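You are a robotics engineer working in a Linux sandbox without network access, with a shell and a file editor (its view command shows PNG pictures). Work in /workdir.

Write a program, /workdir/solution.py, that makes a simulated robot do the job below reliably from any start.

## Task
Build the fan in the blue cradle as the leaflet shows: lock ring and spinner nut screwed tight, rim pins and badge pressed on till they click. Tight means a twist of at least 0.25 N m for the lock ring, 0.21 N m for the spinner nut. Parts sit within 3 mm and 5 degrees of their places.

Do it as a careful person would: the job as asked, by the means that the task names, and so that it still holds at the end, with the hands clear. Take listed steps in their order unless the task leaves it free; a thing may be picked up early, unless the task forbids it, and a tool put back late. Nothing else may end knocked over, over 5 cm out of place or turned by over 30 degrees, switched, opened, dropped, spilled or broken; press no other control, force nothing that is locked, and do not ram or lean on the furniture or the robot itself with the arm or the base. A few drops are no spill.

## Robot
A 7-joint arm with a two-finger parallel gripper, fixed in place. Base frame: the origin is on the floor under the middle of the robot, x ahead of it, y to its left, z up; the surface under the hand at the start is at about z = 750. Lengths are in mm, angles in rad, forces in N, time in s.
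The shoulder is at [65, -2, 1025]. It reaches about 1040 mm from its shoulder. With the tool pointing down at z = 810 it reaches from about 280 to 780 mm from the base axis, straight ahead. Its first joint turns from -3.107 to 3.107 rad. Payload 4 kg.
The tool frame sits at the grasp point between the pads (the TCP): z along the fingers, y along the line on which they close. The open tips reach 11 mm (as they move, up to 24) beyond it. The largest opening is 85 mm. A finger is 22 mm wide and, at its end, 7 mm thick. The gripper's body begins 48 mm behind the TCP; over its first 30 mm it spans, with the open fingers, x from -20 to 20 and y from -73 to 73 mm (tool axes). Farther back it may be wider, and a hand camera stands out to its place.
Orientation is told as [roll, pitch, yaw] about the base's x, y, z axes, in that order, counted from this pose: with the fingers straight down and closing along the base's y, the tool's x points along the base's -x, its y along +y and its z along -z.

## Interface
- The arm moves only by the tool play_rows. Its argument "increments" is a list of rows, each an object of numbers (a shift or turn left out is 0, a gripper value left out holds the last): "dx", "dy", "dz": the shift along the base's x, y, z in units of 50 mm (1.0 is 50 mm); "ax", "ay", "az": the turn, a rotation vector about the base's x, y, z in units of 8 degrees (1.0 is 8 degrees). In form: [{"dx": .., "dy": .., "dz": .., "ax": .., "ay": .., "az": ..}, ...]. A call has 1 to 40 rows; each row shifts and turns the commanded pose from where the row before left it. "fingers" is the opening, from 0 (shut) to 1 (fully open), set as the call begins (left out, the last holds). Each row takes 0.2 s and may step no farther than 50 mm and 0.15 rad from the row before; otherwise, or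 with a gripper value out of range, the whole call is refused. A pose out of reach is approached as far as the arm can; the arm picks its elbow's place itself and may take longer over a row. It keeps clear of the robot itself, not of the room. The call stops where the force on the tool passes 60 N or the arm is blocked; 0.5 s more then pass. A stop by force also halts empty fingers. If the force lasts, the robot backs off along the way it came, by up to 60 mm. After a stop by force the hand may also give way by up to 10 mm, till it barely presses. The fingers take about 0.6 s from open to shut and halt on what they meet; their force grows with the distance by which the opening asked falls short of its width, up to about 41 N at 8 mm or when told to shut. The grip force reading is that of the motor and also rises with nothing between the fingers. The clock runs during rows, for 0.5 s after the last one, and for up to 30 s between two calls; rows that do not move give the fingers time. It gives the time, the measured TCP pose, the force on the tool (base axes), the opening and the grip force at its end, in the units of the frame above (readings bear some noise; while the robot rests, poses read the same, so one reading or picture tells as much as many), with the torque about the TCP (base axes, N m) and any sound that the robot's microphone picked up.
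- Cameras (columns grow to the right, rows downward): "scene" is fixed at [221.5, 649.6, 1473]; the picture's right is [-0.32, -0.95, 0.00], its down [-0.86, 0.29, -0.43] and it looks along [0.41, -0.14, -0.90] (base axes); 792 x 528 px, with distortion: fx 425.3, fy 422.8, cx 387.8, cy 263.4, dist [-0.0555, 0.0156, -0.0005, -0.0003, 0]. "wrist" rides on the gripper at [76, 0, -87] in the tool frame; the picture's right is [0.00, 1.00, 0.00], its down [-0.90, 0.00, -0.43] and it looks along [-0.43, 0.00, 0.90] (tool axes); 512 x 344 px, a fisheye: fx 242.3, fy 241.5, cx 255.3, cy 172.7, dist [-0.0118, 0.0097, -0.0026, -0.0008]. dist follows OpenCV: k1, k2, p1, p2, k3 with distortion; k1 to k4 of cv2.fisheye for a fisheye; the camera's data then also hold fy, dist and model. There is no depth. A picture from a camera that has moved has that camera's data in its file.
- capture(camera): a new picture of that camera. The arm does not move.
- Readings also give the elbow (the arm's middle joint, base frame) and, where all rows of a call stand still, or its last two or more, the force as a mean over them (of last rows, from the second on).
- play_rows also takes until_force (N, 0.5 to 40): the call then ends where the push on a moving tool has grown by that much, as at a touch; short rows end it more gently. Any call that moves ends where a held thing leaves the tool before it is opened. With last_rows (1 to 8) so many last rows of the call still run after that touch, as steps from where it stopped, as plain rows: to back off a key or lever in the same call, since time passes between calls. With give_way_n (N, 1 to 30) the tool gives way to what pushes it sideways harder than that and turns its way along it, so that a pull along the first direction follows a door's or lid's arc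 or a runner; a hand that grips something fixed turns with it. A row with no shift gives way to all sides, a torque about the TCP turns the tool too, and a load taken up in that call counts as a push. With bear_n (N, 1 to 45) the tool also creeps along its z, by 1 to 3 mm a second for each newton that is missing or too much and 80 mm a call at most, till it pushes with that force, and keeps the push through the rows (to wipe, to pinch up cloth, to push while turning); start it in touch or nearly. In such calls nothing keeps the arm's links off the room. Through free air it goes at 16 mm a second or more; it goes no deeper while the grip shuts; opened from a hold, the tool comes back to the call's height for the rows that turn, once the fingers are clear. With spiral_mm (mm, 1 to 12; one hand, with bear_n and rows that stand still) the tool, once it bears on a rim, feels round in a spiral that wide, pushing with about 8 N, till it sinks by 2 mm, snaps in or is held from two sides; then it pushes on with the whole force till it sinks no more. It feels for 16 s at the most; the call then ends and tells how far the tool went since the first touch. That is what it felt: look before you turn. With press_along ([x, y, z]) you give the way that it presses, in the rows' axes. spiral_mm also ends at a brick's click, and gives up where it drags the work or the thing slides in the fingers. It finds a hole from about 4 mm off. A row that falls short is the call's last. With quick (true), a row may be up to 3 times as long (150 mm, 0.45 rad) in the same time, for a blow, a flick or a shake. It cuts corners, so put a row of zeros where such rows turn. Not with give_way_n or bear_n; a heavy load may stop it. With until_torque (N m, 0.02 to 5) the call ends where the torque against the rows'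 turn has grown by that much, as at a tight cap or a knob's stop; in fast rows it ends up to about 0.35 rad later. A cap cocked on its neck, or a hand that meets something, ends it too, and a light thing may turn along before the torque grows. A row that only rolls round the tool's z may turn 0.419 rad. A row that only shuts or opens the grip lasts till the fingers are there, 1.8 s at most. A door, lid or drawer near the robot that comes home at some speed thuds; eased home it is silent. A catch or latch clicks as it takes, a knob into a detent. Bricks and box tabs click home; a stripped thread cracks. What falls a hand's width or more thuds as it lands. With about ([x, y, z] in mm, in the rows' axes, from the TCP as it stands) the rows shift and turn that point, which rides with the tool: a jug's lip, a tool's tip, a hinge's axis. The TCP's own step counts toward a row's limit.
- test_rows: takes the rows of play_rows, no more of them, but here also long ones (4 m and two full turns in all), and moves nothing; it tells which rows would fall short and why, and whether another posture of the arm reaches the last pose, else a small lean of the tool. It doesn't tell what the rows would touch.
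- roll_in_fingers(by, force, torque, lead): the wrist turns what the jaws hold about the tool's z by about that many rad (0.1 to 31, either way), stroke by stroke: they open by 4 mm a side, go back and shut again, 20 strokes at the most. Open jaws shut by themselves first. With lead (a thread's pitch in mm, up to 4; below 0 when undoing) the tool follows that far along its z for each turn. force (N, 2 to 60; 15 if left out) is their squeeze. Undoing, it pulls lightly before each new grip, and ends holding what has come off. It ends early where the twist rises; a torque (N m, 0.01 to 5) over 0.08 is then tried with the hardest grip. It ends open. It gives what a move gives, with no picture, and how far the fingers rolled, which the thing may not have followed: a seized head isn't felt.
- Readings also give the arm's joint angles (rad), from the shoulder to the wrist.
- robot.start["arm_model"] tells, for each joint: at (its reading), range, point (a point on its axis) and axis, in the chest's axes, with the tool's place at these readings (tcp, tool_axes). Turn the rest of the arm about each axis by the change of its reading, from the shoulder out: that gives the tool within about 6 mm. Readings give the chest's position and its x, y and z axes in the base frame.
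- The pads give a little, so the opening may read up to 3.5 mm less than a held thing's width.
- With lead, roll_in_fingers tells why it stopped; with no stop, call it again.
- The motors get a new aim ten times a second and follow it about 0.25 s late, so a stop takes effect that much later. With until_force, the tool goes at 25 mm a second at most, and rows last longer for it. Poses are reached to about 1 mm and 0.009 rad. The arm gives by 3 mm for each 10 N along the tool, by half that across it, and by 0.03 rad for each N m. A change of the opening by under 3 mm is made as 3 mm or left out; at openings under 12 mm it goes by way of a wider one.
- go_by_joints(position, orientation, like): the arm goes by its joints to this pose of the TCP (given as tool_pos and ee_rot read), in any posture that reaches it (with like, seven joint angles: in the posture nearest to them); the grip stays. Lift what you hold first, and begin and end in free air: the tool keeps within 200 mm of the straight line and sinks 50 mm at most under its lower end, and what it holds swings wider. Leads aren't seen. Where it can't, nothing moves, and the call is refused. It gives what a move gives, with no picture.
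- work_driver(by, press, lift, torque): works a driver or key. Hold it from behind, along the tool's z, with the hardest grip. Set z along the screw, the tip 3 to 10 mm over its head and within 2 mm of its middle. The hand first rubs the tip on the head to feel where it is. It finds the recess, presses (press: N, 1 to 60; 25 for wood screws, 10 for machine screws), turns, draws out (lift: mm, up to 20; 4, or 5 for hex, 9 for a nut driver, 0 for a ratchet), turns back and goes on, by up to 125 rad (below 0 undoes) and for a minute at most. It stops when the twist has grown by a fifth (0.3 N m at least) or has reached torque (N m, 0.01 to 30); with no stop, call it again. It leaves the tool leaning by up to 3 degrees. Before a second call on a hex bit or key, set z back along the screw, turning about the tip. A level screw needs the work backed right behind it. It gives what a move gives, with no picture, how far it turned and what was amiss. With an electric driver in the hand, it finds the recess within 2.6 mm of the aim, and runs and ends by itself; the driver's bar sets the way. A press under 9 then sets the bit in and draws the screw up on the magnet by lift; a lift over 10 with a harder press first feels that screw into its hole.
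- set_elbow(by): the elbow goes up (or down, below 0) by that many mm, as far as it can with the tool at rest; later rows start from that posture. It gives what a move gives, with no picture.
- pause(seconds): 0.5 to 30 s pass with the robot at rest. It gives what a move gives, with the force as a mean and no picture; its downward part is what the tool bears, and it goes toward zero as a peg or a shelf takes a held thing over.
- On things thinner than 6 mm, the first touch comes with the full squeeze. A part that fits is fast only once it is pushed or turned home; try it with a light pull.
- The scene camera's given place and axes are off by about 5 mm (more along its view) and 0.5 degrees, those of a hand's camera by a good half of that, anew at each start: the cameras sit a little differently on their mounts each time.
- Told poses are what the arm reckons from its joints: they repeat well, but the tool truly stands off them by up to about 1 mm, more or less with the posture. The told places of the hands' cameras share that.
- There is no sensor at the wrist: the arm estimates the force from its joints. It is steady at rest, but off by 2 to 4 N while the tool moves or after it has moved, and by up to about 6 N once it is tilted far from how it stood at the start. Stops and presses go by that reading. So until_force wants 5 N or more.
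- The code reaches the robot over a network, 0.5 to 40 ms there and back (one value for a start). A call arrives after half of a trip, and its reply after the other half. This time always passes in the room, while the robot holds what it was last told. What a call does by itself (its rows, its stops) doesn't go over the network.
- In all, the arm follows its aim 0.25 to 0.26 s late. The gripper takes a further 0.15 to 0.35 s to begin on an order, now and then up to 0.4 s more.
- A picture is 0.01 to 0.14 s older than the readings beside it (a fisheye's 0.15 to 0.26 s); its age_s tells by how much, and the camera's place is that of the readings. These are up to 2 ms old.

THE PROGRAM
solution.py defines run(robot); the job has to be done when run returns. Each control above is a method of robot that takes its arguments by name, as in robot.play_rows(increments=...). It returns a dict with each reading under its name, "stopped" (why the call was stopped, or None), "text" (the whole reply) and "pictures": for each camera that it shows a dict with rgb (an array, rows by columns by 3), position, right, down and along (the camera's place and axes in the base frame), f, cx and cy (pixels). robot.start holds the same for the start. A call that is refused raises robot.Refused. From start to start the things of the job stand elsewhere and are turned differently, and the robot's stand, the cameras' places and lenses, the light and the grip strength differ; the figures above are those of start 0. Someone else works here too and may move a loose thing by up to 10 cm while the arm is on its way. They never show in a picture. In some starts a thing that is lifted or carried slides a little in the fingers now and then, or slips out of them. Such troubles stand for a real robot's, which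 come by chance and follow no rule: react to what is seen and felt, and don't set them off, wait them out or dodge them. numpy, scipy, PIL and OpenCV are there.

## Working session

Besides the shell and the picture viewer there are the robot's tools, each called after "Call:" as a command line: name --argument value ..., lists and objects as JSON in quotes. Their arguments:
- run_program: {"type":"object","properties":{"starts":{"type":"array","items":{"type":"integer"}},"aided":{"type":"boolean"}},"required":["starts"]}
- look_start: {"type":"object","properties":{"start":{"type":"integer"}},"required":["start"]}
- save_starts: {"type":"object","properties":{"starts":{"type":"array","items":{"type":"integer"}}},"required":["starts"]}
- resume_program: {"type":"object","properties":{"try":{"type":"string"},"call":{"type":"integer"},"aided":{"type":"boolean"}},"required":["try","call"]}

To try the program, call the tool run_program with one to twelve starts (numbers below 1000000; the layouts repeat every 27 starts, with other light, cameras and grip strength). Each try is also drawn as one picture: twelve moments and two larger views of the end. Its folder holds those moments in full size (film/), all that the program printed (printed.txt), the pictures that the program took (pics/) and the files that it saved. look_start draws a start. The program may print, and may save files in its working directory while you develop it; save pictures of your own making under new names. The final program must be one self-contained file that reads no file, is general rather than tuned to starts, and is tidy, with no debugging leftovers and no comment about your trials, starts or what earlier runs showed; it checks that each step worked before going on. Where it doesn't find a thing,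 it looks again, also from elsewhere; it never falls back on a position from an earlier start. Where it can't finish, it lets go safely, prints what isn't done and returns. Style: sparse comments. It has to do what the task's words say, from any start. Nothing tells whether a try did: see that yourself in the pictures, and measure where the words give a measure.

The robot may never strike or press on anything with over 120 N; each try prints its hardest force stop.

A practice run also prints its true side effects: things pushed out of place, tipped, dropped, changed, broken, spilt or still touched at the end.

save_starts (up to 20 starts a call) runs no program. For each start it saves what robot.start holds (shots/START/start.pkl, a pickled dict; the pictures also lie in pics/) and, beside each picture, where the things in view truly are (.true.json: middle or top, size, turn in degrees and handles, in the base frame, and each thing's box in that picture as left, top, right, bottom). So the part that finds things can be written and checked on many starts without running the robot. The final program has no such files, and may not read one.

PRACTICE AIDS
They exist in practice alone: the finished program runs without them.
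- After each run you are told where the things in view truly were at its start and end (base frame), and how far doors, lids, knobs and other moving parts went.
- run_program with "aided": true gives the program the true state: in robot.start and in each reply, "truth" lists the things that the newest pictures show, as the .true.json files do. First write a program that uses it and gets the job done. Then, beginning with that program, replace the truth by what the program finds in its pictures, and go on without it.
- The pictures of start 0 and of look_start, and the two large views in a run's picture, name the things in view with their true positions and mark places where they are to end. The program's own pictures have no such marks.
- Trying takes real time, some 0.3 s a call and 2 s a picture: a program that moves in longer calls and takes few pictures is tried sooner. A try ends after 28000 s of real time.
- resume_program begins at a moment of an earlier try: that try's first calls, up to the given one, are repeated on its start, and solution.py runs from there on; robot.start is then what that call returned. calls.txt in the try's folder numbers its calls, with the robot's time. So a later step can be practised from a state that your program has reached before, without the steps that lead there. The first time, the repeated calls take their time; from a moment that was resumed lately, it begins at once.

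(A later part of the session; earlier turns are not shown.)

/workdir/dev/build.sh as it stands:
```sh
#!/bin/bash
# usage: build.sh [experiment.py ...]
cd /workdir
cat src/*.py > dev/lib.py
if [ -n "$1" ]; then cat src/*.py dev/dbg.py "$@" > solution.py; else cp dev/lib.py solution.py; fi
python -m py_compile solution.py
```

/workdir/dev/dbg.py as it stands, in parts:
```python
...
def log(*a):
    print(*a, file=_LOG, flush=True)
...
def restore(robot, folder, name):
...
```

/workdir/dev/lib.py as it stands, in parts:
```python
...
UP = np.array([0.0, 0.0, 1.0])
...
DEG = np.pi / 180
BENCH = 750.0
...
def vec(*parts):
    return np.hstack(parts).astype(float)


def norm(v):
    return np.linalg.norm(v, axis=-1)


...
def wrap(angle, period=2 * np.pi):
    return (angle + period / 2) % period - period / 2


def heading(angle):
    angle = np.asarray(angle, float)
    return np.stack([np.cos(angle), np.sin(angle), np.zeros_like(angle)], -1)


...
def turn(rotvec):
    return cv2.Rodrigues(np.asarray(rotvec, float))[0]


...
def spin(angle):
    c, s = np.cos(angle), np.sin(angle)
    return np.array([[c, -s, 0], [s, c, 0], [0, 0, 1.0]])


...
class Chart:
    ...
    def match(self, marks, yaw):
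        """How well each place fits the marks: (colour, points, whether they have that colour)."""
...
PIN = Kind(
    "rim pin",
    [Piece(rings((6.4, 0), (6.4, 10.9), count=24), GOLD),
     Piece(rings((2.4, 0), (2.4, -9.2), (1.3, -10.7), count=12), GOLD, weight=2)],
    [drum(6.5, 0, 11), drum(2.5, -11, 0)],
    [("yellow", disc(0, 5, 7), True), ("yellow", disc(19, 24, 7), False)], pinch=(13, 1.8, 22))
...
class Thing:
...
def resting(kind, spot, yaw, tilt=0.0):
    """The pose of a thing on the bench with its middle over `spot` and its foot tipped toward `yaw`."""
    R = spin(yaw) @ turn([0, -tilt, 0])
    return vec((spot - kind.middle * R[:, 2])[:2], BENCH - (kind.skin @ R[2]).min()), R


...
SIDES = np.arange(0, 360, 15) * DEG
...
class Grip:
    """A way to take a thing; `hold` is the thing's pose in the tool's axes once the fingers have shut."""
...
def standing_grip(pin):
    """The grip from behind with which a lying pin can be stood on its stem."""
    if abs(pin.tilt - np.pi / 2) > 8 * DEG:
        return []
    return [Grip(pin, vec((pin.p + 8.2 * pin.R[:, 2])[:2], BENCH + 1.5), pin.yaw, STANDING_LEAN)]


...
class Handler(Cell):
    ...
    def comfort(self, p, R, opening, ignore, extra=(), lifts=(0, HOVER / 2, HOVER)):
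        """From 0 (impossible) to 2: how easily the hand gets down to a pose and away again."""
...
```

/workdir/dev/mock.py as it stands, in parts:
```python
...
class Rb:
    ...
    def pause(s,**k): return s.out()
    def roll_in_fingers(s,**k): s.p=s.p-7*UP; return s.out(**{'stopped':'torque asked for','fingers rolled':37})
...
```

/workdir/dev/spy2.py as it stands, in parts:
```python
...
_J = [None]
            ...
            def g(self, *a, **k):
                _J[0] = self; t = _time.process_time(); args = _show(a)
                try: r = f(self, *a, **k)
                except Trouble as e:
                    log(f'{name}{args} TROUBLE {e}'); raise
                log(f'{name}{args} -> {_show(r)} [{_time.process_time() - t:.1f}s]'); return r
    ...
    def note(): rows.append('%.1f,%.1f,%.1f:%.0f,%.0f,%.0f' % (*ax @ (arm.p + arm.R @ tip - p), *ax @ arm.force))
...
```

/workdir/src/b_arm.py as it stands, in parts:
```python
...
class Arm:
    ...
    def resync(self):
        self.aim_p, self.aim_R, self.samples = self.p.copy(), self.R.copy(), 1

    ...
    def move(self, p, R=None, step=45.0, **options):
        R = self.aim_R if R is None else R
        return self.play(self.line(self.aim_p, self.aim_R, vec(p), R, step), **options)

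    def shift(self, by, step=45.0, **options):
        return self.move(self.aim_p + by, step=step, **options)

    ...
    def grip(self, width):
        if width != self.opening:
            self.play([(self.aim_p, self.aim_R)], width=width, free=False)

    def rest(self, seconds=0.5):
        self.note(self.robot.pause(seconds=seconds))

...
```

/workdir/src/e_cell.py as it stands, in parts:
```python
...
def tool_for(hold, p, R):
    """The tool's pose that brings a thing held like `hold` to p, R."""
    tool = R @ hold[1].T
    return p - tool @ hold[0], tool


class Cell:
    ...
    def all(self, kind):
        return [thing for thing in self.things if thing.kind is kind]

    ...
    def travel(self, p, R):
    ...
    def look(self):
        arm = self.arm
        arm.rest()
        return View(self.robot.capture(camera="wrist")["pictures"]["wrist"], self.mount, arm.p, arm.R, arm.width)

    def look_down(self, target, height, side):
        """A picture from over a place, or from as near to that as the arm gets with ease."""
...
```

```bash
cd /workdir && grep "checkpoint" runs/038_start30/log.txt | head -3; cat > dev/x15.py <<'E'
def run(robot):
    job = restore(robot, '038_start30', 'rack_pins'); _J[0] = job
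    arm = job.arm; rng = np.random.default_rng(SEED); rack = job.rack
    job.robot = arm.robot = robot
    job.look_down(rack.p, 300, rack.yaw); arm.grip(22)
    lying = Thing(PIN, *resting(PIN, vec(400, 0, 756), 0, np.pi / 2)); g = standing_grip(lying)[0]
    def state(hole):
        t = [t for t in arm.reply['truth'] if t['name'] == 'rim pin' and norm(vec(t['centre'][:2]) - hole[:2]) < 15]
        return (t[0]['centre'][2], t[0]['tilt'], t[0]['yaw']) if t else None
    res = {v: [] for v in VARIANTS}; n = 0
    for pin in job.all(PIN):
        hole = pin.p
        poses = [(job.comfort(*tool_for(g.hold, hole, spin(a)), 22, [pin, rack]), a) for a in SIDES]
        R = spin(max(poses)[1]); arm.grip(22)
        job.travel(*tool_for(g.hold, hole + 30 * UP, R)); arm.note(robot.capture(camera='wrist') and robot.pause(seconds=.5))
        for k in range(PER):
            if n >= TOTAL or not state(hole) or state(hole)[:2] != (766, 0): break
            name = list(VARIANTS)[n % len(VARIANTS)]; gap, steps = VARIANTS[name]; n += 1
            arm.move(*tool_for(g.hold, hole, R), step=8, free=False); arm.grip(0)
            d = rng.uniform(0, 1.0) * heading(rng.uniform(0, 7)); Q = turn(rng.uniform(0, 1.5) * DEG * heading(rng.uniform(0, 7))) @ R
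            arm.move(*tool_for(g.hold, hole + gap * UP + d, Q), step=3, free=False); s0 = state(hole); ws = []
            for w in steps: arm.grip(w); ws.append((arm.width, arm.reply['grip_force']))
            s1 = state(hole)
            if not res[name]: log(name, s0, s1, ws)
            res[name].append(int(abs(wrap(s1[2] - s0[2], 360))) if s0 and s1 and s1[:2] == (766, 0) else f'POP{s0}{s1}')
    for v, r in res.items(): log(v, len(r), ' '.join(map(str, r)))
    print(open('log.txt').read()[-2500:])
E
cat > /tmp/cfg.py <<'E'
SEED, PER, TOTAL = 0, 25, 125
VARIANTS = {'cur': (3.5, (14, 22)), 'ease': (3.5, (12.5, 15.6, 22)), 'low': (0.8, (14, 22)), 'high': (7, (14, 22)), 'single': (3.5, (22,))}
E
dev/build.sh dev/spy2.py /tmp/cfg.py dev/x15.py
```

```text
== checkpoint survey call 45 t=75.8
== checkpoint rack_pins call 253 t=409.0
== checkpoint fit_motor call 277 t=445.1
```

Call:
resume_program --try "038_start30" --call 253 --aided true

```text
start 30: the program ran to its end; ended at 1147 s after 648 calls; force stops 19, the hardest at 180 N; side effects: none; picture: runs/042_start30/film.png
truly, at the start (base frame, mm): fan motor middle [608.0, 35.0, 813.0], turned 24.0 degrees; dished rear guard middle [384.0, 496.0, 772.0], turned -86.0 degrees; shaft collar middle [534.0, -56.0, 755.0], turned 74.0 degrees; small impeller middle [662.0, 418.0, 761.0], turned -165.0 degrees; small front guard middle [380.0, -103.0, 782.0], turned -95.0 degrees; lock ring middle [457.0, -338.0, 757.0], turned -27.0 degrees; spinner nut middle [656.0, -236.0, 761.0], turned -29.0 degrees; centre badge middle [569.0, 598.0, 755.0], turned -90.0 degrees; rim pin middle [346.0, 169.0, 756.0], turned 23.0 degrees; rim pin middle [488.0, 81.0, 756.0], turned 102.0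 degrees; rim pin middle [379.0, 306.0, 756.0], turned -139.0 degrees; rim pin middle [439.0, 339.0, 756.0], turned 156.0 degrees; rim pin middle [625.0, 133.0, 756.0], turned -105.0 degrees; rim pin middle [536.0, 50.0, 756.0], turned 109.0 degrees; leaflet middle [789.0, 76.0, 883.0], turned -85.0 degrees
truly, at the end (base frame, mm): fan motor middle [608.0, 35.0, 813.0], turned 24.0 degrees; dished rear guard middle [384.0, 496.0, 772.0], turned -86.0 degrees; shaft collar middle [534.0, -56.0, 755.0], turned 74.0 degrees; small impeller middle [662.0, 418.0, 761.0], turned -165.0 degrees; small front guard middle [380.0, -103.0, 782.0], turned -95.0 degrees; lock ring middle [457.0, -338.0, 757.0], turned -27.0 degrees; spinner nut middle [656.0, -236.0, 761.0], turned -29.0 degrees; centre badge middle [569.0, 598.0, 755.0], turned -90.0 degrees; rim pin middle [300.0, 139.0, 766.0], turned 39.0 degrees; rim pin middle [300.0, 241.0, 766.0], turned 150.0 degrees; rim pin middle [300.0, 173.0, 766.0], turned 136.0 degrees; rim pin middle [300.0, 207.0, 766.0], turned 107.0 degrees; rim pin middle [300.0, 105.0, 766.0], turned -28.0 degrees; rim pin middle [300.0, 277.0, 768.0], turned -75.0 degrees
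restored rack_pins 277 445.1 409.0
cur (766.0, 2, 29.0) (766.0, 0, 29.0) [(14.0, 0.0), (22.0, 0.0)]
ease (766.0, 5, 34.0) (766.0, 0, 36.0) [(12.7, 0.0), (16.0, 0.0), (22.0, 0.1)]
low (766.0, 0, 25.0) (766.0, 0, 25.0) [(14.0, 0.0), (22.0, 0.0)]
high (766.0, 0, 30.0) (766.0, 0, 30.0) [(14.0, 0.0), (22.0, 0.1)]
single (766.0, 3, 33.0) (766.0, 0, 33.0) [(22.0, 0.1)]
cur 25 0 1 0 0 0 0 0 0 0 0 1 1 5 0 0 1 2 1 1 1 0 1 0 0 0
ease 25 2 35 0 1 2 0 0 1 0 0 0 0 1 1 0 0 0 0 2 6 0 0 1 1 1
low 25 0 0 0 1 0 0 1 0 0 1 0 0 0 0 0 0 0 0 7 0 0 0 0 0 1
high 25 0 0 1 1 1 1 2 0 0 6 0 4 1 0 1 0 0 0 1 180 1 87 4 0 5
single 25 0 0 0 0 1 1 0 3 1 1 0 1 1 0 7 1 0 0 1 2 0 1 0 0 0
```

```bash
cd /workdir; cat runs/042_start30/log.txt | cut -c1-600
```

```text
restored rack_pins 277 445.1 409.0
cur (766.0, 2, 29.0) (766.0, 0, 29.0) [(14.0, 0.0), (22.0, 0.0)]
ease (766.0, 5, 34.0) (766.0, 0, 36.0) [(12.7, 0.0), (16.0, 0.0), (22.0, 0.1)]
low (766.0, 0, 25.0) (766.0, 0, 25.0) [(14.0, 0.0), (22.0, 0.0)]
high (766.0, 0, 30.0) (766.0, 0, 30.0) [(14.0, 0.0), (22.0, 0.1)]
single (766.0, 3, 33.0) (766.0, 0, 33.0) [(22.0, 0.1)]
cur 25 0 1 0 0 0 0 0 0 0 0 1 1 5 0 0 1 2 1 1 1 0 1 0 0 0
ease 25 2 35 0 1 2 0 0 1 0 0 0 0 1 1 0 0 0 0 2 6 0 0 1 1 1
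low 25 0 0 0 1 0 0 1 0 0 1 0 0 0 0 0 0 0 0 7 0 0 0 0 0 1
high 25 0 0 1 1 1 1 2 0 0 6 0 4 1 0 1 0 0 0 1 180 1 87 4 0 5
single 25 0 0 0 0 1 1 0 3 1 1 0 1 1 0 7 1 0 0 1 2 0 1 0 0 0
```

```bash
cd /workdir && sed -i 's/    job.robot = arm.robot = robot/    arm.note(robot.start); arm.resync()/; s/arm.note(robot.capture(camera=.wrist.) and robot.pause(seconds=.5))/job.look(); arm.rest()/; s/print(open(.log.txt.).read()\[-2500:\])/pass/' dev/x15.py && cat > /tmp/cfg.py <<'E'
SEED, PER, TOTAL = 0, 25, 6
VARIANTS = {'cur': (3.5, (14, 22)), 'high': (7, (14, 22))}
E
dev/build.sh dev/spy2.py /tmp/cfg.py dev/x15.py; sed -n 1,12p dev/x15.py; cut -c1-300 runs/042_start30/printed.txt | head -5
```

```text
def run(robot):
    job = restore(robot, '038_start30', 'rack_pins'); _J[0] = job
    arm = job.arm; rng = np.random.default_rng(SEED); rack = job.rack
    arm.note(robot.start); arm.resync()
    job.look_down(rack.p, 300, rack.yaw); arm.grip(22)
    lying = Thing(PIN, *resting(PIN, vec(400, 0, 756), 0, np.pi / 2)); g = standing_grip(lying)[0]
    def state(hole):
        t = [t for t in arm.reply['truth'] if t['name'] == 'rim pin' and norm(vec(t['centre'][:2]) - hole[:2]) < 15]
        return (t[0]['centre'][2], t[0]['tilt'], t[0]['yaw']) if t else None
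    res = {v: [] for v in VARIANTS}; n = 0
    for pin in job.all(PIN):
        hole = pin.p
restored rack_pins 277 445.1 409.0
cur (766.0, 2, 29.0) (766.0, 0, 29.0) [(14.0, 0.0), (22.0, 0.0)]
ease (766.0, 5, 34.0) (766.0, 0, 36.0) [(12.7, 0.0), (16.0, 0.0), (22.0, 0.1)]
low (766.0, 0, 25.0) (766.0, 0, 25.0) [(14.0, 0.0), (22.0, 0.0)]
high (766.0, 0, 30.0) (766.0, 0, 30.0) [(14.0, 0.0), (22.0, 0.1)]
```

Call:
resume_program --try "038_start30" --call 277 --aided true

```text
start 30: the program ran to its end; ended at 519 s after 58 calls; force stops 1, the hardest at 60 N; side effects: none; picture: runs/043_start30/film.png
truly, at the start (base frame, mm): fan motor middle [608.0, 35.0, 813.0], turned 24.0 degrees; dished rear guard middle [384.0, 496.0, 772.0], turned -86.0 degrees; shaft collar middle [534.0, -56.0, 755.0], turned 74.0 degrees; small impeller middle [662.0, 418.0, 761.0], turned -165.0 degrees; small front guard middle [380.0, -103.0, 782.0], turned -95.0 degrees; lock ring middle [457.0, -338.0, 757.0], turned -27.0 degrees; spinner nut middle [656.0, -236.0, 761.0], turned -29.0 degrees; centre badge middle [569.0, 598.0, 755.0], turned -90.0 degrees; rim pin middle [346.0, 169.0, 756.0], turned 23.0 degrees; rim pin middle [488.0, 81.0, 756.0], turned 102.0 degrees; rim pin middle [379.0, 306.0, 756.0], turned -139.0 degrees; rim pin middle [439.0, 339.0, 756.0], turned 156.0 degrees; rim pin middle [625.0, 133.0, 756.0], turned -105.0 degrees; rim pin middle [536.0, 50.0, 756.0], turned 109.0 degrees; leaflet middle [789.0, 76.0, 883.0], turned -85.0 degrees
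truly, at the end (base frame, mm): fan motor middle [470.0, 191.0, 823.0], turned -90.0 degrees; dished rear guard middle [384.0, 496.0, 772.0], turned -86.0 degrees; shaft collar middle [534.0, -56.0, 755.0], turned 74.0 degrees; small impeller middle [662.0, 418.0, 761.0], turned -165.0 degrees; small front guard middle [380.0, -103.0, 782.0], turned -95.0 degrees; lock ring middle [457.0, -338.0, 757.0], turned -27.0 degrees; spinner nut middle [656.0, -236.0, 761.0], turned -29.0 degrees; centre badge middle [569.0, 598.0, 755.0], turned -90.0 degrees; rim pin middle [299.0, 140.0, 766.0], turned -15.0 degrees; rim pin middle [300.0, 241.0, 766.0], turned 45.0 degrees; rim pin middle [300.0, 173.0, 766.0], turned 44.0 degrees; rim pin middle [300.0, 207.0, 766.0], turned 74.0 degrees; rim pin middle [300.0, 105.0, 766.0], turned -28.0 degrees; rim pin middle [299.0, 274.0, 766.0], turned 75.0 degrees
```

```bash
cd /workdir && d=$(ls -d runs/*_start30 | tail -1); echo $d; sed -E 's/ m\[[^]]*\] q\[[^]]*\]//; s/ +/ /g' $d/log.txt | cut -c1-170 | head -50
```

```text
runs/043_start30
restored rack_pins 277 445.1 445.1
 #278 play15 t448.8 p[268.7, 189.9, 939.5] f[-0.6, -0.5, 1.2] w85.2 g0.0 
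 #281 play1 {'fingers': 0.26} t451.3 p[268.8, 190.1, 939.4] f[-0.78, -1.23, 1.13] w21.6 g0.0 
 #282 play20 t456.6 p[300.3, 189.5, 820.8] f[0.4, -0.9, 1.9] w21.6 g0.1 
 #286 play4 t460.0 p[300.7, 189.7, 792.5] f[0.6, -1.2, 7.1] w21.6 g0.2 
 #287 play1 {'fingers': 0.0} t461.3 p[300.6, 192.0, 796.3] f[0.67, 1.38, 12.82] w0.0 g28.1 
 #288 play2 t462.2 p[300.7, 191.5, 796.5] f[1.3, 1.0, 9.6] w0.0 g27.6 
 #289 play1 {'fingers': 0.16} t464.1 p[300.6, 191.6, 796.7] f[1.61, -0.57, 2.39] w14.0 g0.0 
 #290 play1 {'fingers': 0.26} t465.0 p[300.6, 191.6, 796.7] f[1.59, -0.64, 2.18] w22.0 g0.2 
cur (766.0, 0, 26.0) (766.0, 0, 26.0) [(14.0, 0.0), (22.0, 0.2)]
 #291 play1 t465.7 p[300.6, 190.0, 792.3] f[0.5, 0.2, 5.9] w22.0 g0.3 
 #292 play1 {'fingers': 0.0} t466.7 p[300.7, 193.1, 795.2] f[-0.07, 1.35, 9.35] w0.0 g28.3 stops so far: 1, the hardest at 60 N | stopped in row 1: the force on the tool 
 #293 play2 t467.6 p[299.9, 190.7, 797.6] f[0.5, 5.6, 2.8] w0.0 g27.7 stops so far: 1, the hardest at 60 N
 #294 play1 {'fingers': 0.16} t469.3 p[299.8, 190.7, 797.7] f[0.79, 1.98, 0.6] w14.0 g0.0 stops so far: 1, the hardest at 60 N
 #295 play1 {'fingers': 0.26} t470.4 p[299.8, 190.7, 797.7] f[0.76, 1.9, 0.52] w22.0 g0.0 stops so far: 1, the hardest at 60 N
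high (767.0, 7, 9.0) (766.0, 0, 10.0) [(14.0, 0.0), (22.0, 0.0)]
 #296 play1 t471.1 p[299.8, 189.3, 792.4] f[0.1, 1.9, 11.9] w22.0 g0.5 stops so far: 1, the hardest at 60 N
 #297 play1 {'fingers': 0.0} t472.7 p[300.1, 189.1, 792.7] f[0.57, 1.5, 12.29] w12.3 g37.7 stops so far: 1, the hardest at 60 N
 #298 play2 t473.6 p[300.1, 188.6, 793.1] f[1.7, 1.5, 3.6] w12.3 g38.4 stops so far: 1, the hardest at 60 N
 #299 play1 {'fingers': 0.16} t474.8 p[300.0, 187.5, 793.1] f[1.89, 1.1, 2.56] w14.0 g0.1 stops so far: 1, the hardest at 60 N
 #300 play1 {'fingers': 0.26} t475.9 p[300.0, 187.4, 793.1] f[1.87, 0.79, 2.13] w22.0 g0.1 stops so far: 1, the hardest at 60 N
 #301 play1 t476.6 p[300.0, 188.1, 792.3] f[1.9, -2.0, 11.1] w22.0 g0.4 stops so far: 1, the hardest at 60 N
 #302 play1 {'fingers': 0.0} t478.2 p[300.4, 189.1, 793.0] f[2.61, -1.61, 10.32] w12.0 g31.1 stops so far: 1, the hardest at 60 N
 #303 play3 t479.7 p[301.1, 189.5, 798.1] f[1.6, -0.2, 2.3] w0.0 g30.6 stops so far: 1, the hardest at 60 N | stopped in row 3: the held thing left the tool; the commande
 #304 play1 {'fingers': 0.16} t480.9 p[301.1, 189.5, 798.0] f[1.68, -0.17, 2.27] w14.0 g0.0 stops so far: 1, the hardest at 60 N
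 #305 play1 {'fingers': 0.26} t482.0 p[301.1, 189.5, 798.1] f[1.68, -0.17, 2.28] w22.0 g0.1 stops so far: 1, the hardest at 60 N
 #306 play1 t482.7 p[300.1, 189.4, 792.5] f[2.0, -0.8, 6.5] w22.0 g0.0 stops so far: 1, the hardest at 60 N
 #307 play1 {'fingers': 0.0} t483.6 p[301.0, 193.1, 795.1] f[0.74, 1.72, 10.59] w0.0 g27.9 stops so far: 1, the hardest at 60 N
 #308 play2 t484.5 p[300.5, 192.8, 795.6] f[1.6, 3.7, 5.4] w0.0 g28.4 stops so far: 1, the hardest at 60 N
 #309 play1 {'fingers': 0.16} t486.1 p[300.3, 192.9, 795.6] f[0.44, -0.88, 1.34] w14.0 g0.1 stops so far: 1, the hardest at 60 N
 #310 play1 {'fingers': 0.26} t487.2 p[300.3, 192.9, 795.6] f[0.45, -1.02, 1.21] w22.0 g0.0 stops so far: 1, the hardest at 60 N
 #311 play1 t487.9 p[299.7, 190.6, 792.5] f[0.9, 3.0, 6.6] w22.0 g0.1 stops so far: 1, the hardest at 60 N
 #312 play1 {'fingers': 0.0} t489.6 p[300.5, 191.8, 796.2] f[1.21, 2.6, 11.07] w0.0 g27.9 stops so far: 1, the hardest at 60 N
 #313 play3 t490.7 p[300.1, 190.2, 797.5] f[1.0, 1.8, 3.6] w0.0 g28.0 stops so far: 1, the hardest at 60 N
 #314 play1 {'fingers': 0.16} t491.9 p[299.9, 189.5, 797.6] f[1.18, 0.38, 2.96] w14.0 g0.1 stops so far: 1, the hardest at 60 N
 #315 play1 {'fingers': 0.26} t492.8 p[299.9, 189.6, 797.5] f[1.09, -0.36, 2.55] w22.0 g0.0 stops so far: 1, the hardest at 60 N
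 #316 play2 t494.5 p[299.8, 156.0, 819.3] f[1.7, -0.5, 1.4] w22.0 g0.1 stops so far: 1, the hardest at 60 N
 #317 paus {'seconds': 0.5} t495.5 p[299.9, 156.1, 819.4] f[1.66, -0.43, 1.42] w22.0 g0.2 stops so far: 1, the hardest at 60 N
 #319 paus {'seconds': 0.5} t496.5 p[299.8, 156.1, 819.4] f[1.66, -0.41, 1.4] w22.0 g0.1 stops so far: 1, the hardest at 60 N
 #320 play3 t498.4 p[299.1, 223.1, 819.9] f[2.1, -1.1, 1.0] w22.0 g0.1 stops so far: 1, the hardest at 60 N
 #321 paus {'seconds': 0.5} t499.4 p[299.2, 223.2, 820.0] f[2.05, -1.07, 0.93] w22.0 g0.0 stops so far: 1, the hardest at 60 N
 #323 paus {'seconds': 0.5} t500.5 p[299.1, 223.2, 820.0] f[2.07, -1.07, 0.92] w22.0 g0.1 stops so far: 1, the hardest at 60 N
 #324 play11 t503.4 p[312.2, 285.2, 820.5] f[1.1, -0.9, 0.5] w22.0 g0.0 stops so far: 1, the hardest at 60 N
 #325 paus {'seconds': 0.5} t504.4 p[312.1, 285.3, 820.6] f[1.02, -1.05, 0.57] w22.0 g0.1 stops so far: 1, the hardest at 60 N
 #327 paus {'seconds': 0.5} t505.4 p[312.1, 285.3, 820.6] f[1.03, -1.06, 0.6] w22.0 g0.0 stops so far: 1, the hardest at 60 N
 #328 play9 t507.8 p[299.8, 257.6, 821.4] f[1.8, 1.0, 2.0] w22.0 g0.1 stops so far: 1, the hardest at 60 N
 #329 paus {'seconds': 0.5} t508.8 p[299.9, 257.6, 821.1] f[1.83, 1.15, 1.97] w22.0 g0.0 stops so far: 1, the hardest at 60 N
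 #331 paus {'seconds': 0.5} t509.8 p[299.9, 257.6, 821.1] f[1.84, 1.13, 1.99] w22.0 g0.1 stops so far: 1, the hardest at 60 N
 #332 play27 t516.5 p[312.6, 93.3, 820.4] f[0.3, 0.0, 0.5] w22.0 g0.1 stops so far: 1, the hardest at 60 N
 #333 paus {'seconds': 0.5} t517.5 p[312.5, 93.2, 820.3] f[0.27, -0.04, 0.44] w22.0 g0.1 stops so far: 1, the hardest at 60 N
```

```bash
cd /workdir && cat > dev/x15.py <<'E'
def run(robot):
    job = restore(robot, '038_start30', 'rack_pins'); _J[0] = job
    arm = job.arm; rng = np.random.default_rng(SEED); rack = job.rack
    arm.note(robot.start); arm.resync()
    job.look_down(rack.p, 300, rack.yaw); arm.grip(22)
    lying = Thing(PIN, *resting(PIN, vec(400, 0, 756), 0, np.pi / 2))
    g = Grip(lying, vec((lying.p + 7.5 * lying.R[:, 2])[:2], BENCH + 1.0), 0, 76 * DEG)
    def state(hole):
        t = [t for t in arm.reply['truth'] if t['name'] == 'rim pin' and norm(vec(t['centre'][:2]) - hole[:2]) < 15]
        return (t[0]['centre'][2], t[0]['tilt'], t[0]['yaw']) if t else None
    res = {v: [] for v in VARIANTS}; n = 0
    for pin in job.all(PIN):
        if n >= TOTAL: break
        hole = pin.p
        poses = [(job.comfort(*tool_for(g.hold, hole, spin(a)), 22, [pin, rack]), a) for a in SIDES]
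        R = spin(max(poses)[1]); arm.grip(22)
        job.travel(*tool_for(g.hold, hole + 30 * UP, R)); job.look(); arm.rest()
        for k in range(PER):
            if n >= TOTAL or not state(hole) or state(hole)[:2] != (766, 0): break
            name = list(VARIANTS)[n % len(VARIANTS)]; gap, steps = VARIANTS[name]; n += 1
            arm.move(*tool_for(g.hold, hole, R), step=8)
            if arm.force[2] > 5: log('CONTACT', arm.force); break
            arm.grip(0)
            if arm.width < 11.5: log('NOGRIP', arm.width); arm.grip(22); continue
            d = rng.uniform(0, 1.0) * heading(rng.uniform(0, 7)); Q = turn(rng.uniform(0, 1.5) * DEG * heading(rng.uniform(0, 7))) @ R
            arm.move(*tool_for(g.hold, hole + gap * UP + d, Q), step=4, free=False); s0 = state(hole); ws = [(arm.width, arm.reply['grip_force'])]
            for w in steps: arm.grip(w); ws.append((arm.width, arm.reply['grip_force'], (state(hole) or [0])[0]))
            s1 = state(hole)
            if len(res[name]) < 2: log('RES', name, s0, s1, ws)
            res[name].append(int(abs(wrap(s1[2] - s0[2], 360))) if s0 and s1 and s1[:2] == (766, 0) else f'POP{s0}{s1}')
        arm.shift(30 * UP)
    for v, r in res.items(): log('RES', v, len(r), ' '.join(map(str, r)))
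E
cat > /tmp/cfg.py <<'E'
SEED, PER, TOTAL = 0, 30, 120
VARIANTS = {'cur': (3, (14, 22)), 'ease': (3, (12.1, 15.2, 22)), 'single': (3, (22,))}
E
dev/build.sh dev/spy2.py /tmp/cfg.py dev/x15.py
```

```text
(no output)
```

Call:
resume_program --try "038_start30" --call 277 --aided true

```text
start 30: the program ran to its end; ended at 639 s after 189 calls; force stops 0; side effects: none; picture: runs/044_start30/film.png
truly, at the start (base frame, mm): fan motor middle [608.0, 35.0, 813.0], turned 24.0 degrees; dished rear guard middle [384.0, 496.0, 772.0], turned -86.0 degrees; shaft collar middle [534.0, -56.0, 755.0], turned 74.0 degrees; small impeller middle [662.0, 418.0, 761.0], turned -165.0 degrees; small front guard middle [380.0, -103.0, 782.0], turned -95.0 degrees; lock ring middle [457.0, -338.0, 757.0], turned -27.0 degrees; spinner nut middle [656.0, -236.0, 761.0], turned -29.0 degrees; centre badge middle [569.0, 598.0, 755.0], turned -90.0 degrees; rim pin middle [346.0, 169.0, 756.0], turned 23.0 degrees; rim pin middle [488.0, 81.0, 756.0], turned 102.0 degrees; rim pin middle [379.0, 306.0, 756.0], turned -139.0 degrees; rim pin middle [439.0, 339.0, 756.0], turned 156.0 degrees; rim pin middle [625.0, 133.0, 756.0], turned -105.0 degrees; rim pin middle [536.0, 50.0, 756.0], turned 109.0 degrees; leaflet middle [789.0, 76.0, 883.0], turned -85.0 degrees
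truly, at the end (base frame, mm): fan motor middle [470.0, 191.0, 823.0], turned -90.0 degrees; dished rear guard middle [384.0, 496.0, 772.0], turned -86.0 degrees; shaft collar middle [534.0, -56.0, 755.0], turned 74.0 degrees; small impeller middle [662.0, 418.0, 761.0], turned -165.0 degrees; small front guard middle [380.0, -103.0, 782.0], turned -95.0 degrees; lock ring middle [457.0, -338.0, 757.0], turned -27.0 degrees; spinner nut middle [656.0, -236.0, 761.0], turned -29.0 degrees; centre badge middle [569.0, 598.0, 755.0], turned -90.0 degrees; rim pin middle [379.0, 8.0, 760.0], turned 168.0 degrees; rim pin middle [306.0, 231.0, 773.0], turned 15.0 degrees; rim pin middle [300.0, 186.0, 772.0], turned 96.0 degrees; rim pin middle [302.0, 207.0, 768.0], turned 46.0 degrees; rim pin middle [318.0, 80.0, 761.0], turned 16.0 degrees; rim pin middle [298.0, 275.0, 768.0], turned 75.0 degrees
```

```bash
cd /workdir; d=$(ls -d runs/*_start30 | tail -1); echo $d; grep -E "^(RES|CONT|NOGR)" $d/log.txt | cut -c1-500 | head -30
```

```text
runs/044_start30
RES cur (768.0, 0, 38.0) (766.0, 0, 41.0) [(12.7, 37.6), (14.4, 0.1, 766.0), (22.4, 0.0, 766.0)]
RES ease (769.0, 1, 41.0) (766.0, 0, 45.0) [(12.7, 37.7), (12.3, 0.1, 766.0), (15.6, 0.0, 766.0), (22.4, 0.0, 766.0)]
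RES single (769.0, 1, 45.0) (766.0, 0, 45.0) [(12.3, 37.7), (22.4, 0.0, 766.0)]
RES cur (770.0, 2, 44.0) (772.0, 90, 96.0) [(12.3, 37.2), (14.4, 0.0, 772.0), (22.4, 0.1, 772.0)]
RES ease (769.0, 0, -15.0) (766.0, 0, -32.0) [(12.3, 37.6), (12.3, 0.0, 766.0), (15.6, 0.0, 766.0), (22.4, 0.1, 766.0)]
RES single (769.0, 1, -32.0) (766.0, 0, -74.0) [(12.7, 37.4), (22.4, 0.0, 766.0)]
RES cur 11 3 POP(770.0, 2, 44.0)(772.0, 90, 96.0) 1 0 0 1 0 0 1 1 POP(769.0, 1, -14.0)None
RES ease 10 4 17 POP(769.0, 1, -74.0)None 3 6 0 6 POP(770.0, 1, 45.0)(776.0, 103, -44.0) 0 3
RES single 10 0 42 1 4 6 POP(769.0, 1, 75.0)(768.0, 13, 44.0) POP(770.0, 5, 79.0)(768.0, 12, 75.0) 1 5 2
```

```bash
cd /workdir && cat > dev/t16.py <<'E'
import re,sys,numpy as np
np.set_printoptions(precision=1,suppress=True,linewidth=200)
L=open(sys.argv[1]).read().split('\n'); C=[]
for l in L:
    m=re.match(r"  #(\d+) play\d+ (\{.*?\})? ?t[\d.]+ p(\[.*?\]) f(\[.*?\]) m(\[.*?\]) q.* w([\d.]+) g([\d.]+)(.*)",l)
    if m: C.append((int(m[1]),eval(m[2] or '{}').get('fingers'),np.array(eval(m[3])),np.array(eval(m[4])),np.array(eval(m[5])),float(m[6]),m[8]))
res={l.split()[1]:re.findall(r'POP\(.*?\)(?:None|\(.*?\))|\d+',l.split(None,3)[3]) for l in L if re.match(r'RES \w+ \d+ ',l)}
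names=list(res); k=0
for i,c in enumerate(C):
    if c[1]==0 and c[5]>11.5:
        name=names[k%len(names)]; out=res[name][k//len(names)]; k+=1
        a,b=C[i+1],C[i+2]
        print(c[0],name,'off',a[2]-c[2],'df',a[3]-b[3],'dp',b[2]-a[2],'w',a[5],out,b[6][:30])
E
python dev/t16.py runs/044_start30/log.txt
```

```text
287 cur off [-0.1  0.4  1.8] df [-0.7 -1.4 -1.1] dp [0.1 0.5 0.5] w 12.7 3  
292 ease off [-0.4 -0.3  3.2] df [-0.2  0.2 -0.2] dp [ 0.9 -0.3 -0.1] w 12.7 4  
298 single off [ 0.6 -0.6  3.5] df [ 0.3  0.3 -1.1] dp [0.6 0.4 0.1] w 12.3 0  
302 cur off [0.9 0.7 3.4] df [-1.   0.1  0.3] dp [0.2 0.1 0. ] w 12.3 POP(770.0, 2, 44.0)(772.0, 90, 96.0)  
312 ease off [-0.3 -0.8  3. ] df [ 0.5 -0.5 -0.3] dp [-0.1  0.   0. ] w 12.3 17  
318 single off [-0.9 -0.3  3.3] df [1.5 0.1 0.3] dp [ 0.   0.  -0.1] w 12.7 42  
322 cur off [-0.7 -1.   3.1] df [ 0.4 -0.1 -0.1] dp [0.1 0.1 0. ] w 12.3 1  
327 ease off [-0.1  0.3  2.5] df [-0.3  1.2 -0.4] dp [0.1 0.1 0.1] w 12.3 POP(769.0, 1, -74.0)None  
338 single off [ 0.5 -0.7  3.4] df [ 0.2  0.  -0.2] dp [-0.1  0.   0.1] w 12.3 1  
342 cur off [0.2 0.5 1.9] df [ 0. -0.  0.] dp [-0.1  0.   0.1] w 12.3 0  
347 ease off [0.5 0.1 3.2] df [-0.8 -0.  -0.6] dp [-0.2 -0.1  0. ] w 12.3 3  
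353 single off [ 0.9 -0.1  2.9] df [-0.5  0.6 -0.2] dp [ 0.  -0.1  0.1] w 12.7 4  
357 cur off [0.5 0.4 3.4] df [0. 0. 0.] dp [0. 0. 0.] w 12.3 0  
362 ease off [0.8 0.7 2.1] df [-0.5  0.   0.1] dp [0.1 0.  0. ] w 12.3 6  
368 single off [ 0.7 -0.8  2.6] df [-0.   0.1  0. ] dp [0.  0.  0.1] w 12.7 6  
372 cur off [0.8 0.2 3.3] df [-0.5  0.9 -0.2] dp [-0.5  0.4 -0.1] w 12.3 1  
377 ease off [ 0.7 -0.8  3.1] df [-0.  -0.1  0.1] dp [-0.2  0.   0. ] w 12.3 0  
383 single off [ 0.4 -0.2  2.9] df [-0.  -0.6  0.1] dp [0.  0.  0.1] w 12.3 POP(769.0, 1, 75.0)(768.0, 13, 44.0)  
392 cur off [0.  0.3 3.5] df [0.1 0.9 0.1] dp [-0.1  0.  -0.1] w 12.7 0  
397 ease off [0.  1.  2.8] df [-0.2 -0.1  0.1] dp [ 0.1  0.1 -0.1] w 12.7 6  
403 single off [-0.9 -0.5  3.1] df [ 0.6 -0.7 -0.1] dp [-0.7  1.1  0.4] w 13.3 POP(770.0, 5, 79.0)(768.0, 12, 75.0)  
412 cur off [ 0.6 -1.1  3.2] df [ 0.1 -0.   0.1] dp [ 0.   0.  -0.1] w 12.3 0  
417 ease off [ 0.4 -0.5  3.8] df [-0.1 -0.1  0. ] dp [0. 0. 0.] w 12.3 POP(770.0, 1, 45.0)(776.0, 103, -44.0)  
428 single off [ 0.  -0.6  3. ] df [ 0.3 -0.1  0.5] dp [0.1 0.1 0.1] w 12.7 1  
432 cur off [-0.3 -0.6  2.7] df [ 0.6 -0.3 -0.4] dp [0.  0.2 0. ] w 12.7 1  
437 ease off [ 0.  -0.9  3.3] df [ 0.2 -0.8  0.2] dp [0.1 0.2 0. ] w 12.7 0  
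443 single off [-0.8 -0.2  2.6] df [0.3 0.  0. ] dp [0. 0. 0.] w 12.7 5  
447 cur off [ 0.  -0.8  2.9] df [ 0.1 -0.5 -0.9] dp [-0.1  0.2 -0.8] w 12.7 1  
452 ease off [-0.1  0.9  2.4] df [-0.6  0.3  0.2] dp [0.1 0.1 0. ] w 12.7 3  
458 single off [ 0.6 -0.7  3.5] df [-0.2  0.7 -0.6] dp [0.5 0.5 0.1] w 12.3 2  
462 cur off [-0.1 -0.2  3. ] df [-0.7  0.2 -0.1] dp [-0.3  0.3  0. ] w 12.3 POP(769.0, 1, -14.0)None  
```

```bash
cd /workdir && cat > /tmp/cfg.py <<'E'
SEED, PER, TOTAL = 0, 40, 80
VARIANTS = {'s116': (3, (11.6, 14.7, 22)), 's110': (3, (11.0, 14.1, 22))}
E
sed -i "s/if len(res\[name\]) < 2: log/if len(res[name]) < 3 or not s1 or s1[:2] != (766, 0): log/" dev/x15.py; dev/build.sh dev/spy2.py /tmp/cfg.py dev/x15.py
```

```text
(no output)
```

Call:
resume_program --try "038_start30" --call 277 --aided true

```text
start 30: the program ran to its end; ended at 787 s after 322 calls; force stops 0; side effects: sf pin3 on the floor; picture: runs/045_start30/film.png
truly, at the start (base frame, mm): fan motor middle [608.0, 35.0, 813.0], turned 24.0 degrees; dished rear guard middle [384.0, 496.0, 772.0], turned -86.0 degrees; shaft collar middle [534.0, -56.0, 755.0], turned 74.0 degrees; small impeller middle [662.0, 418.0, 761.0], turned -165.0 degrees; small front guard middle [380.0, -103.0, 782.0], turned -95.0 degrees; lock ring middle [457.0, -338.0, 757.0], turned -27.0 degrees; spinner nut middle [656.0, -236.0, 761.0], turned -29.0 degrees; centre badge middle [569.0, 598.0, 755.0], turned -90.0 degrees; rim pin middle [346.0, 169.0, 756.0], turned 23.0 degrees; rim pin middle [488.0, 81.0, 756.0], turned 102.0 degrees; rim pin middle [379.0, 306.0, 756.0], turned -139.0 degrees; rim pin middle [439.0, 339.0, 756.0], turned 156.0 degrees; rim pin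 middle [625.0, 133.0, 756.0], turned -105.0 degrees; rim pin middle [536.0, 50.0, 756.0], turned 109.0 degrees; leaflet middle [789.0, 76.0, 883.0], turned -85.0 degrees
truly, at the end (base frame, mm): fan motor middle [470.0, 191.0, 823.0], turned -90.0 degrees; dished rear guard middle [384.0, 496.0, 772.0], turned -86.0 degrees; shaft collar middle [534.0, -56.0, 755.0], turned 74.0 degrees; small impeller middle [662.0, 418.0, 761.0], turned -165.0 degrees; small front guard middle [380.0, -103.0, 782.0], turned -95.0 degrees; lock ring middle [457.0, -338.0, 757.0], turned -27.0 degrees; spinner nut middle [656.0, -236.0, 761.0], turned -29.0 degrees; centre badge middle [569.0, 598.0, 755.0], turned -90.0 degrees; rim pin middle [342.0, 218.0, 761.0], turned 78.0 degrees; rim pin middle [343.0, 150.0, 761.0], turned 119.0 degrees; rim pin middle [300.0, 209.0, 768.0], turned 75.0 degrees; rim pin middle [340.0, 169.0, 757.0], turned 99.0 degrees; rim pin middle [381.0, 302.0, 761.0], turned -91.0 degrees
```

```bash
cd /workdir; d=$(ls -d runs/*_start30 | tail -1); echo $d; grep -E "^(RES|CONT|NOGR)" $d/log.txt | cut -c1-400 | head -30
```

```text
runs/045_start30
RES s116 (769.0, 0, 38.0) (766.0, 0, 44.0) [(12.7, 37.4), (11.6, 0.0, 766.0), (14.8, 0.0, 766.0), (21.6, 0.1, 766.0)]
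RES s110 (769.0, 1, 44.0) (766.0, 0, 45.0) [(12.3, 37.6), (11.2, 0.1, 766.0), (14.4, 0.1, 766.0), (22.4, 0.0, 766.0)]
RES s116 (769.0, 1, 45.0) (766.0, 0, 42.0) [(12.3, 37.5), (11.6, 0.1, 766.0), (14.8, 0.0, 766.0), (22.0, 0.1, 766.0)]
RES s110 (769.0, 2, 42.0) (766.0, 0, 45.0) [(12.7, 38.7), (12.7, 18.1, 769.0), (14.8, 0.1, 766.0), (21.6, 0.0, 766.0)]
RES s116 (769.0, 1, 45.0) (766.0, 0, 44.0) [(12.3, 37.5), (11.2, 0.0, 766.0), (14.4, 0.1, 766.0), (22.4, 0.1, 766.0)]
RES s110 (769.0, 1, 44.0) (766.0, 0, 46.0) [(12.3, 37.7), (11.2, 0.1, 766.0), (14.4, 0.0, 766.0), (22.4, 0.1, 766.0)]
RES s116 (769.0, 1, 46.0) (772.0, 83, -61.0) [(12.3, 37.9), (11.6, 1.5, 772.0), (14.8, 0.6, 772.0), (22.0, 0.0, 772.0)]
RES s110 (770.0, 1, -14.0) None [(12.3, 37.4), (11.2, 0.1, 0), (14.4, 0.0, 0), (22.4, 0.1, 0)]
RES s110 (770.0, 1, 77.0) None [(12.7, 37.3), (11.2, 0.1, 0), (14.4, 0.0, 0), (22.4, 0.1, 0)]
RES s110 (769.0, 1, 75.0) None [(12.3, 38.0), (11.2, 0.0, 0), (14.4, 0.1, 0), (22.4, 0.2, 0)]
RES s110 (769.0, 0, -16.0) None [(12.3, 37.6), (10.4, 0.0, 0), (14.4, 0.1, 0), (22.4, 0.0, 0)]
RES s116 24 6 3 1 POP(769.0, 1, 46.0)(772.0, 83, -61.0) 2 1 2 0 0 18 14 2 0 5 1 25 2 2 0 4 1 0 20 6
RES s110 24 1 3 2 1 POP(770.0, 1, -14.0)None 0 2 5 0 2 POP(770.0, 1, 77.0)None 1 2 7 0 3 2 0 1 2 0 POP(769.0, 1, 75.0)None 2 POP(769.0, 0, -16.0)None
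```

```bash
cd /workdir && python - <<'E'
s=open('dev/x15.py').read()
s=s.replace("gap, steps = VARIANTS[name]; n += 1","gap, steps, corner, lean = VARIANTS[name]; n += 1; g = Grip(lying, vec((lying.p + corner * lying.R[:, 2])[:2], BENCH + 1.0), 0, lean * DEG)")
open('dev/x15.py','w').write(s)
E
cat > /tmp/cfg.py <<'E'
SEED, PER, TOTAL = 1, 40, 120
VARIANTS = {'deep6': (6.3, (14, 22), 3.2, 85), 'deep3': (3, (14, 22), 3.2, 85)}
E
dev/build.sh dev/spy2.py /tmp/cfg.py dev/x15.py
```

```text
(no output)
```

Call:
resume_program --try "038_start30" --call 277 --aided true

```text
start 30: the program ran to its end; ended at 640 s after 189 calls; force stops 1, the hardest at 305 N; side effects: none; picture: runs/046_start30/film.png
truly, at the start (base frame, mm): fan motor middle [608.0, 35.0, 813.0], turned 24.0 degrees; dished rear guard middle [384.0, 496.0, 772.0], turned -86.0 degrees; shaft collar middle [534.0, -56.0, 755.0], turned 74.0 degrees; small impeller middle [662.0, 418.0, 761.0], turned -165.0 degrees; small front guard middle [380.0, -103.0, 782.0], turned -95.0 degrees; lock ring middle [457.0, -338.0, 757.0], turned -27.0 degrees; spinner nut middle [656.0, -236.0, 761.0], turned -29.0 degrees; centre badge middle [569.0, 598.0, 755.0], turned -90.0 degrees; rim pin middle [346.0, 169.0, 756.0], turned 23.0 degrees; rim pin middle [488.0, 81.0, 756.0], turned 102.0 degrees; rim pin middle [379.0, 306.0, 756.0], turned -139.0 degrees; rim pin middle [439.0, 339.0, 756.0], turned 156.0 degrees; rim pin middle [625.0, 133.0, 756.0], turned -105.0 degrees; rim pin middle [536.0, 50.0, 756.0], turned 109.0 degrees; leaflet middle [789.0, 76.0, 883.0], turned -85.0 degrees
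truly, at the end (base frame, mm): fan motor middle [470.0, 191.0, 823.0], turned -90.0 degrees; dished rear guard middle [384.0, 496.0, 772.0], turned -86.0 degrees; shaft collar middle [534.0, -56.0, 755.0], turned 74.0 degrees; small impeller middle [662.0, 418.0, 761.0], turned -165.0 degrees; small front guard middle [380.0, -103.0, 782.0], turned -95.0 degrees; spinner nut middle [656.0, -236.0, 761.0], turned -29.0 degrees; centre badge middle [569.0, 598.0, 755.0], turned -90.0 degrees; rim pin middle [291.0, 139.0, 772.0], turned -90.0 degrees; rim pin middle [333.0, 257.0, 761.0], turned -90.0 degrees; rim pin middle [329.0, 207.0, 757.0], turned -91.0 degrees; rim pin middle [303.0, 246.0, 773.0], turned 8.0 degrees; rim pin middle [328.0, 113.0, 761.0], turned -114.0 degrees; rim pin middle [320.0, 289.0, 757.0], turned 170.0 degrees
```

```bash
cd /workdir; d=$(ls -d runs/*_start30 | tail -1); echo $d; grep -E "^(RES|CONT|NOGR)" $d/log.txt | cut -c1-400 | head -30
```

```text
runs/046_start30
RES deep6 (772.0, 0, 38.0) (766.0, 0, 43.0) [(12.7, 37.2), (14.4, 0.1, 766.0), (22.4, 0.2, 766.0)]
RES deep3 (769.0, 2, 43.0) (777.0, 24, 48.0) [(12.7, 38.3), (14.4, 0.1, 777.0), (22.4, 0.0, 777.0)]
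RES deep6 (772.0, 1, -15.0) (766.0, 0, -15.0) [(12.3, 37.8), (14.4, 0.0, 766.0), (22.4, 0.0, 766.0)]
RES deep3 (768.0, 0, -15.0) (766.0, 0, -15.0) [(12.3, 38.1), (14.4, 0.1, 766.0), (22.4, 0.0, 766.0)]
RES deep6 (772.0, 0, -15.0) (772.0, 90, -90.0) [(12.3, 37.8), (22.0, 29.5, 783.0), (22.4, 0.0, 772.0)]
RES deep3 (769.0, 1, 74.0) (766.0, 0, 76.0) [(12.3, 37.8), (14.4, 0.0, 766.0), (22.4, 0.0, 766.0)]
RES deep3 (769.0, 0, 76.0) None [(12.3, 37.5), (14.8, 0.0, 0), (22.4, 0.2, 0)]
RES deep6 (772.0, 1, 81.0) None [(12.7, 37.7), (14.4, 0.1, 0), (22.4, 0.0, 0)]
RES deep6 (772.0, 1, -75.0) None [(12.3, 37.7), (16.8, 0.2, 0), (21.2, 0.0, 0)]
RES deep6 16 5 0 POP(772.0, 0, -15.0)(772.0, 90, -90.0) 3 1 4 1 3 5 3 POP(772.0, 1, 81.0)None 11 1 0 31 POP(772.0, 1, -75.0)None
RES deep3 15 POP(769.0, 2, 43.0)(777.0, 24, 48.0) 0 2 2 POP(769.0, 0, 76.0)None 2 1 2 3 1 6 0 1 2 2
```

```bash
cd /workdir && cat > dev/x15.py <<'E'
def run(robot):
    job = restore(robot, '038_start30', 'rack_pins'); _J[0] = job
    arm = job.arm; rng = np.random.default_rng(SEED); rack = job.rack
    arm.note(robot.start); arm.resync()
    job.look_down(rack.p, 300, rack.yaw); arm.grip(22)
    lying = Thing(PIN, *resting(PIN, vec(400, 0, 756), 0, np.pi / 2))
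    def state(hole):
        t = [t for t in arm.reply['truth'] if t['name'] == 'rim pin' and norm(vec(t['centre'][:2]) - hole[:2]) < 15]
        return (t[0]['centre'][2], t[0]['tilt'], t[0]['yaw']) if t else None
    for pin, variant in zip(job.all(PIN), VARIANTS):
        v = dict(dict(gap=3, steps=(14, 22), corner=6.5, lean=78, off=0.8, tilt=1.0, squeeze=0, roll=0), **variant)
        g = Grip(lying, vec((lying.p + v['corner'] * lying.R[:, 2])[:2], BENCH + 1.0), 0, v['lean'] * DEG)
        hole = pin.p; res = []
        poses = [(job.comfort(*tool_for(g.hold, hole, spin(a)), 22, [pin, rack]), a) for a in SIDES]
        R = spin(max(poses)[1]); arm.grip(22)
        job.travel(*tool_for(g.hold, hole + 30 * UP, R)); job.look(); arm.rest()
        for k in range(PER):
            if not state(hole) or state(hole)[:2] != (766, 0): break
            arm.move(*tool_for(g.hold, hole, R), step=8)
            if arm.force[2] > 5: log('CONTACT', arm.force); break
            arm.grip(v['squeeze'])
            if arm.width < 11.5: log('NOGRIP', arm.width); arm.grip(22); continue
            d = rng.uniform(0, v['off']) * heading(rng.uniform(0, 7)); Q = turn(rng.uniform(0, v['tilt']) * DEG * heading(rng.uniform(0, 7))) @ R
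            arm.move(*tool_for(g.hold, hole + v['gap'] * UP + d, Q), step=4, free=False); s0 = state(hole); ws = [(arm.width, arm.reply['grip_force'])]
            if v['roll']:
                arm.note(job.robot.roll_in_fingers(by=0.1, force=v['roll'])); arm.resync(); arm.opening = -1; ws.append((arm.width, (state(hole) or [0])[0]))
            for w in v['steps']: arm.grip(w); ws.append((arm.width, arm.reply['grip_force'], (state(hole) or [0])[0]))
            s1 = state(hole); ok = s0 and s1 and s1[:2] == (766, 0)
            res.append(int(abs(wrap(s1[2] - s0[2], 360))) if ok else f'POP{s0}{s1}{ws}')
        log('RES', variant, len(res), ' '.join(map(str, res)), ws[0])
        arm.shift(30 * UP)
E
cat > /tmp/cfg.py <<'E'
SEED, PER = 2, 30
VARIANTS = [dict(gap=0.4), dict(off=0, tilt=0), dict(squeeze=10), dict(gap=6, corner=4, lean=90, tilt=0), dict(gap=9.6, off=0.4, corner=4, lean=85), dict(roll=2, steps=(22,))]
E
dev/build.sh dev/spy2.py /tmp/cfg.py dev/x15.py
```

```text
(no output)
```

Call:
resume_program --try "038_start30" --call 277 --aided true

```text
start 30: the program ran to its end; ended at 775 s after 307 calls; force stops 3, the hardest at 60 N; side effects: sf pin1 on the floor; sf pin2 on the floor; picture: runs/047_start30/film.png
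truly, at the start (base frame, mm): fan motor middle [608.0, 35.0, 813.0], turned 24.0 degrees; dished rear guard middle [384.0, 496.0, 772.0], turned -86.0 degrees; shaft collar middle [534.0, -56.0, 755.0], turned 74.0 degrees; small impeller middle [662.0, 418.0, 761.0], turned -165.0 degrees; small front guard middle [380.0, -103.0, 782.0], turned -95.0 degrees; lock ring middle [457.0, -338.0, 757.0], turned -27.0 degrees; spinner nut middle [656.0, -236.0, 761.0], turned -29.0 degrees; centre badge middle [569.0, 598.0, 755.0], turned -90.0 degrees; rim pin middle [346.0, 169.0, 756.0], turned 23.0 degrees; rim pin middle [488.0, 81.0, 756.0], turned 102.0 degrees; rim pin middle [379.0, 306.0, 756.0], turned -139.0 degrees; rim pin middle [439.0, 339.0, 756.0], turned 156.0 degrees; rim pin middle [625.0, 133.0, 756.0], turned -105.0 degrees; rim pin middle [536.0, 50.0, 756.0], turned 109.0 degrees; leaflet middle [789.0, 76.0, 883.0], turned -85.0 degrees
truly, at the end (base frame, mm): fan motor middle [470.0, 191.0, 823.0], turned -90.0 degrees; dished rear guard middle [384.0, 496.0, 772.0], turned -86.0 degrees; shaft collar middle [534.0, -56.0, 755.0], turned 74.0 degrees; small impeller middle [662.0, 418.0, 761.0], turned -165.0 degrees; small front guard middle [380.0, -103.0, 782.0], turned -95.0 degrees; lock ring middle [457.0, -338.0, 757.0], turned -27.0 degrees; spinner nut middle [656.0, -236.0, 761.0], turned -29.0 degrees; centre badge middle [569.0, 598.0, 755.0], turned -90.0 degrees; rim pin middle [300.0, 173.0, 766.0], turned 21.0 degrees; rim pin middle [266.0, 117.0, 756.0], turned 131.0 degrees; rim pin middle [303.0, 116.0, 772.0], turned 38.0 degrees; rim pin middle [307.0, 283.0, 772.0], turned -57.0 degrees
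```

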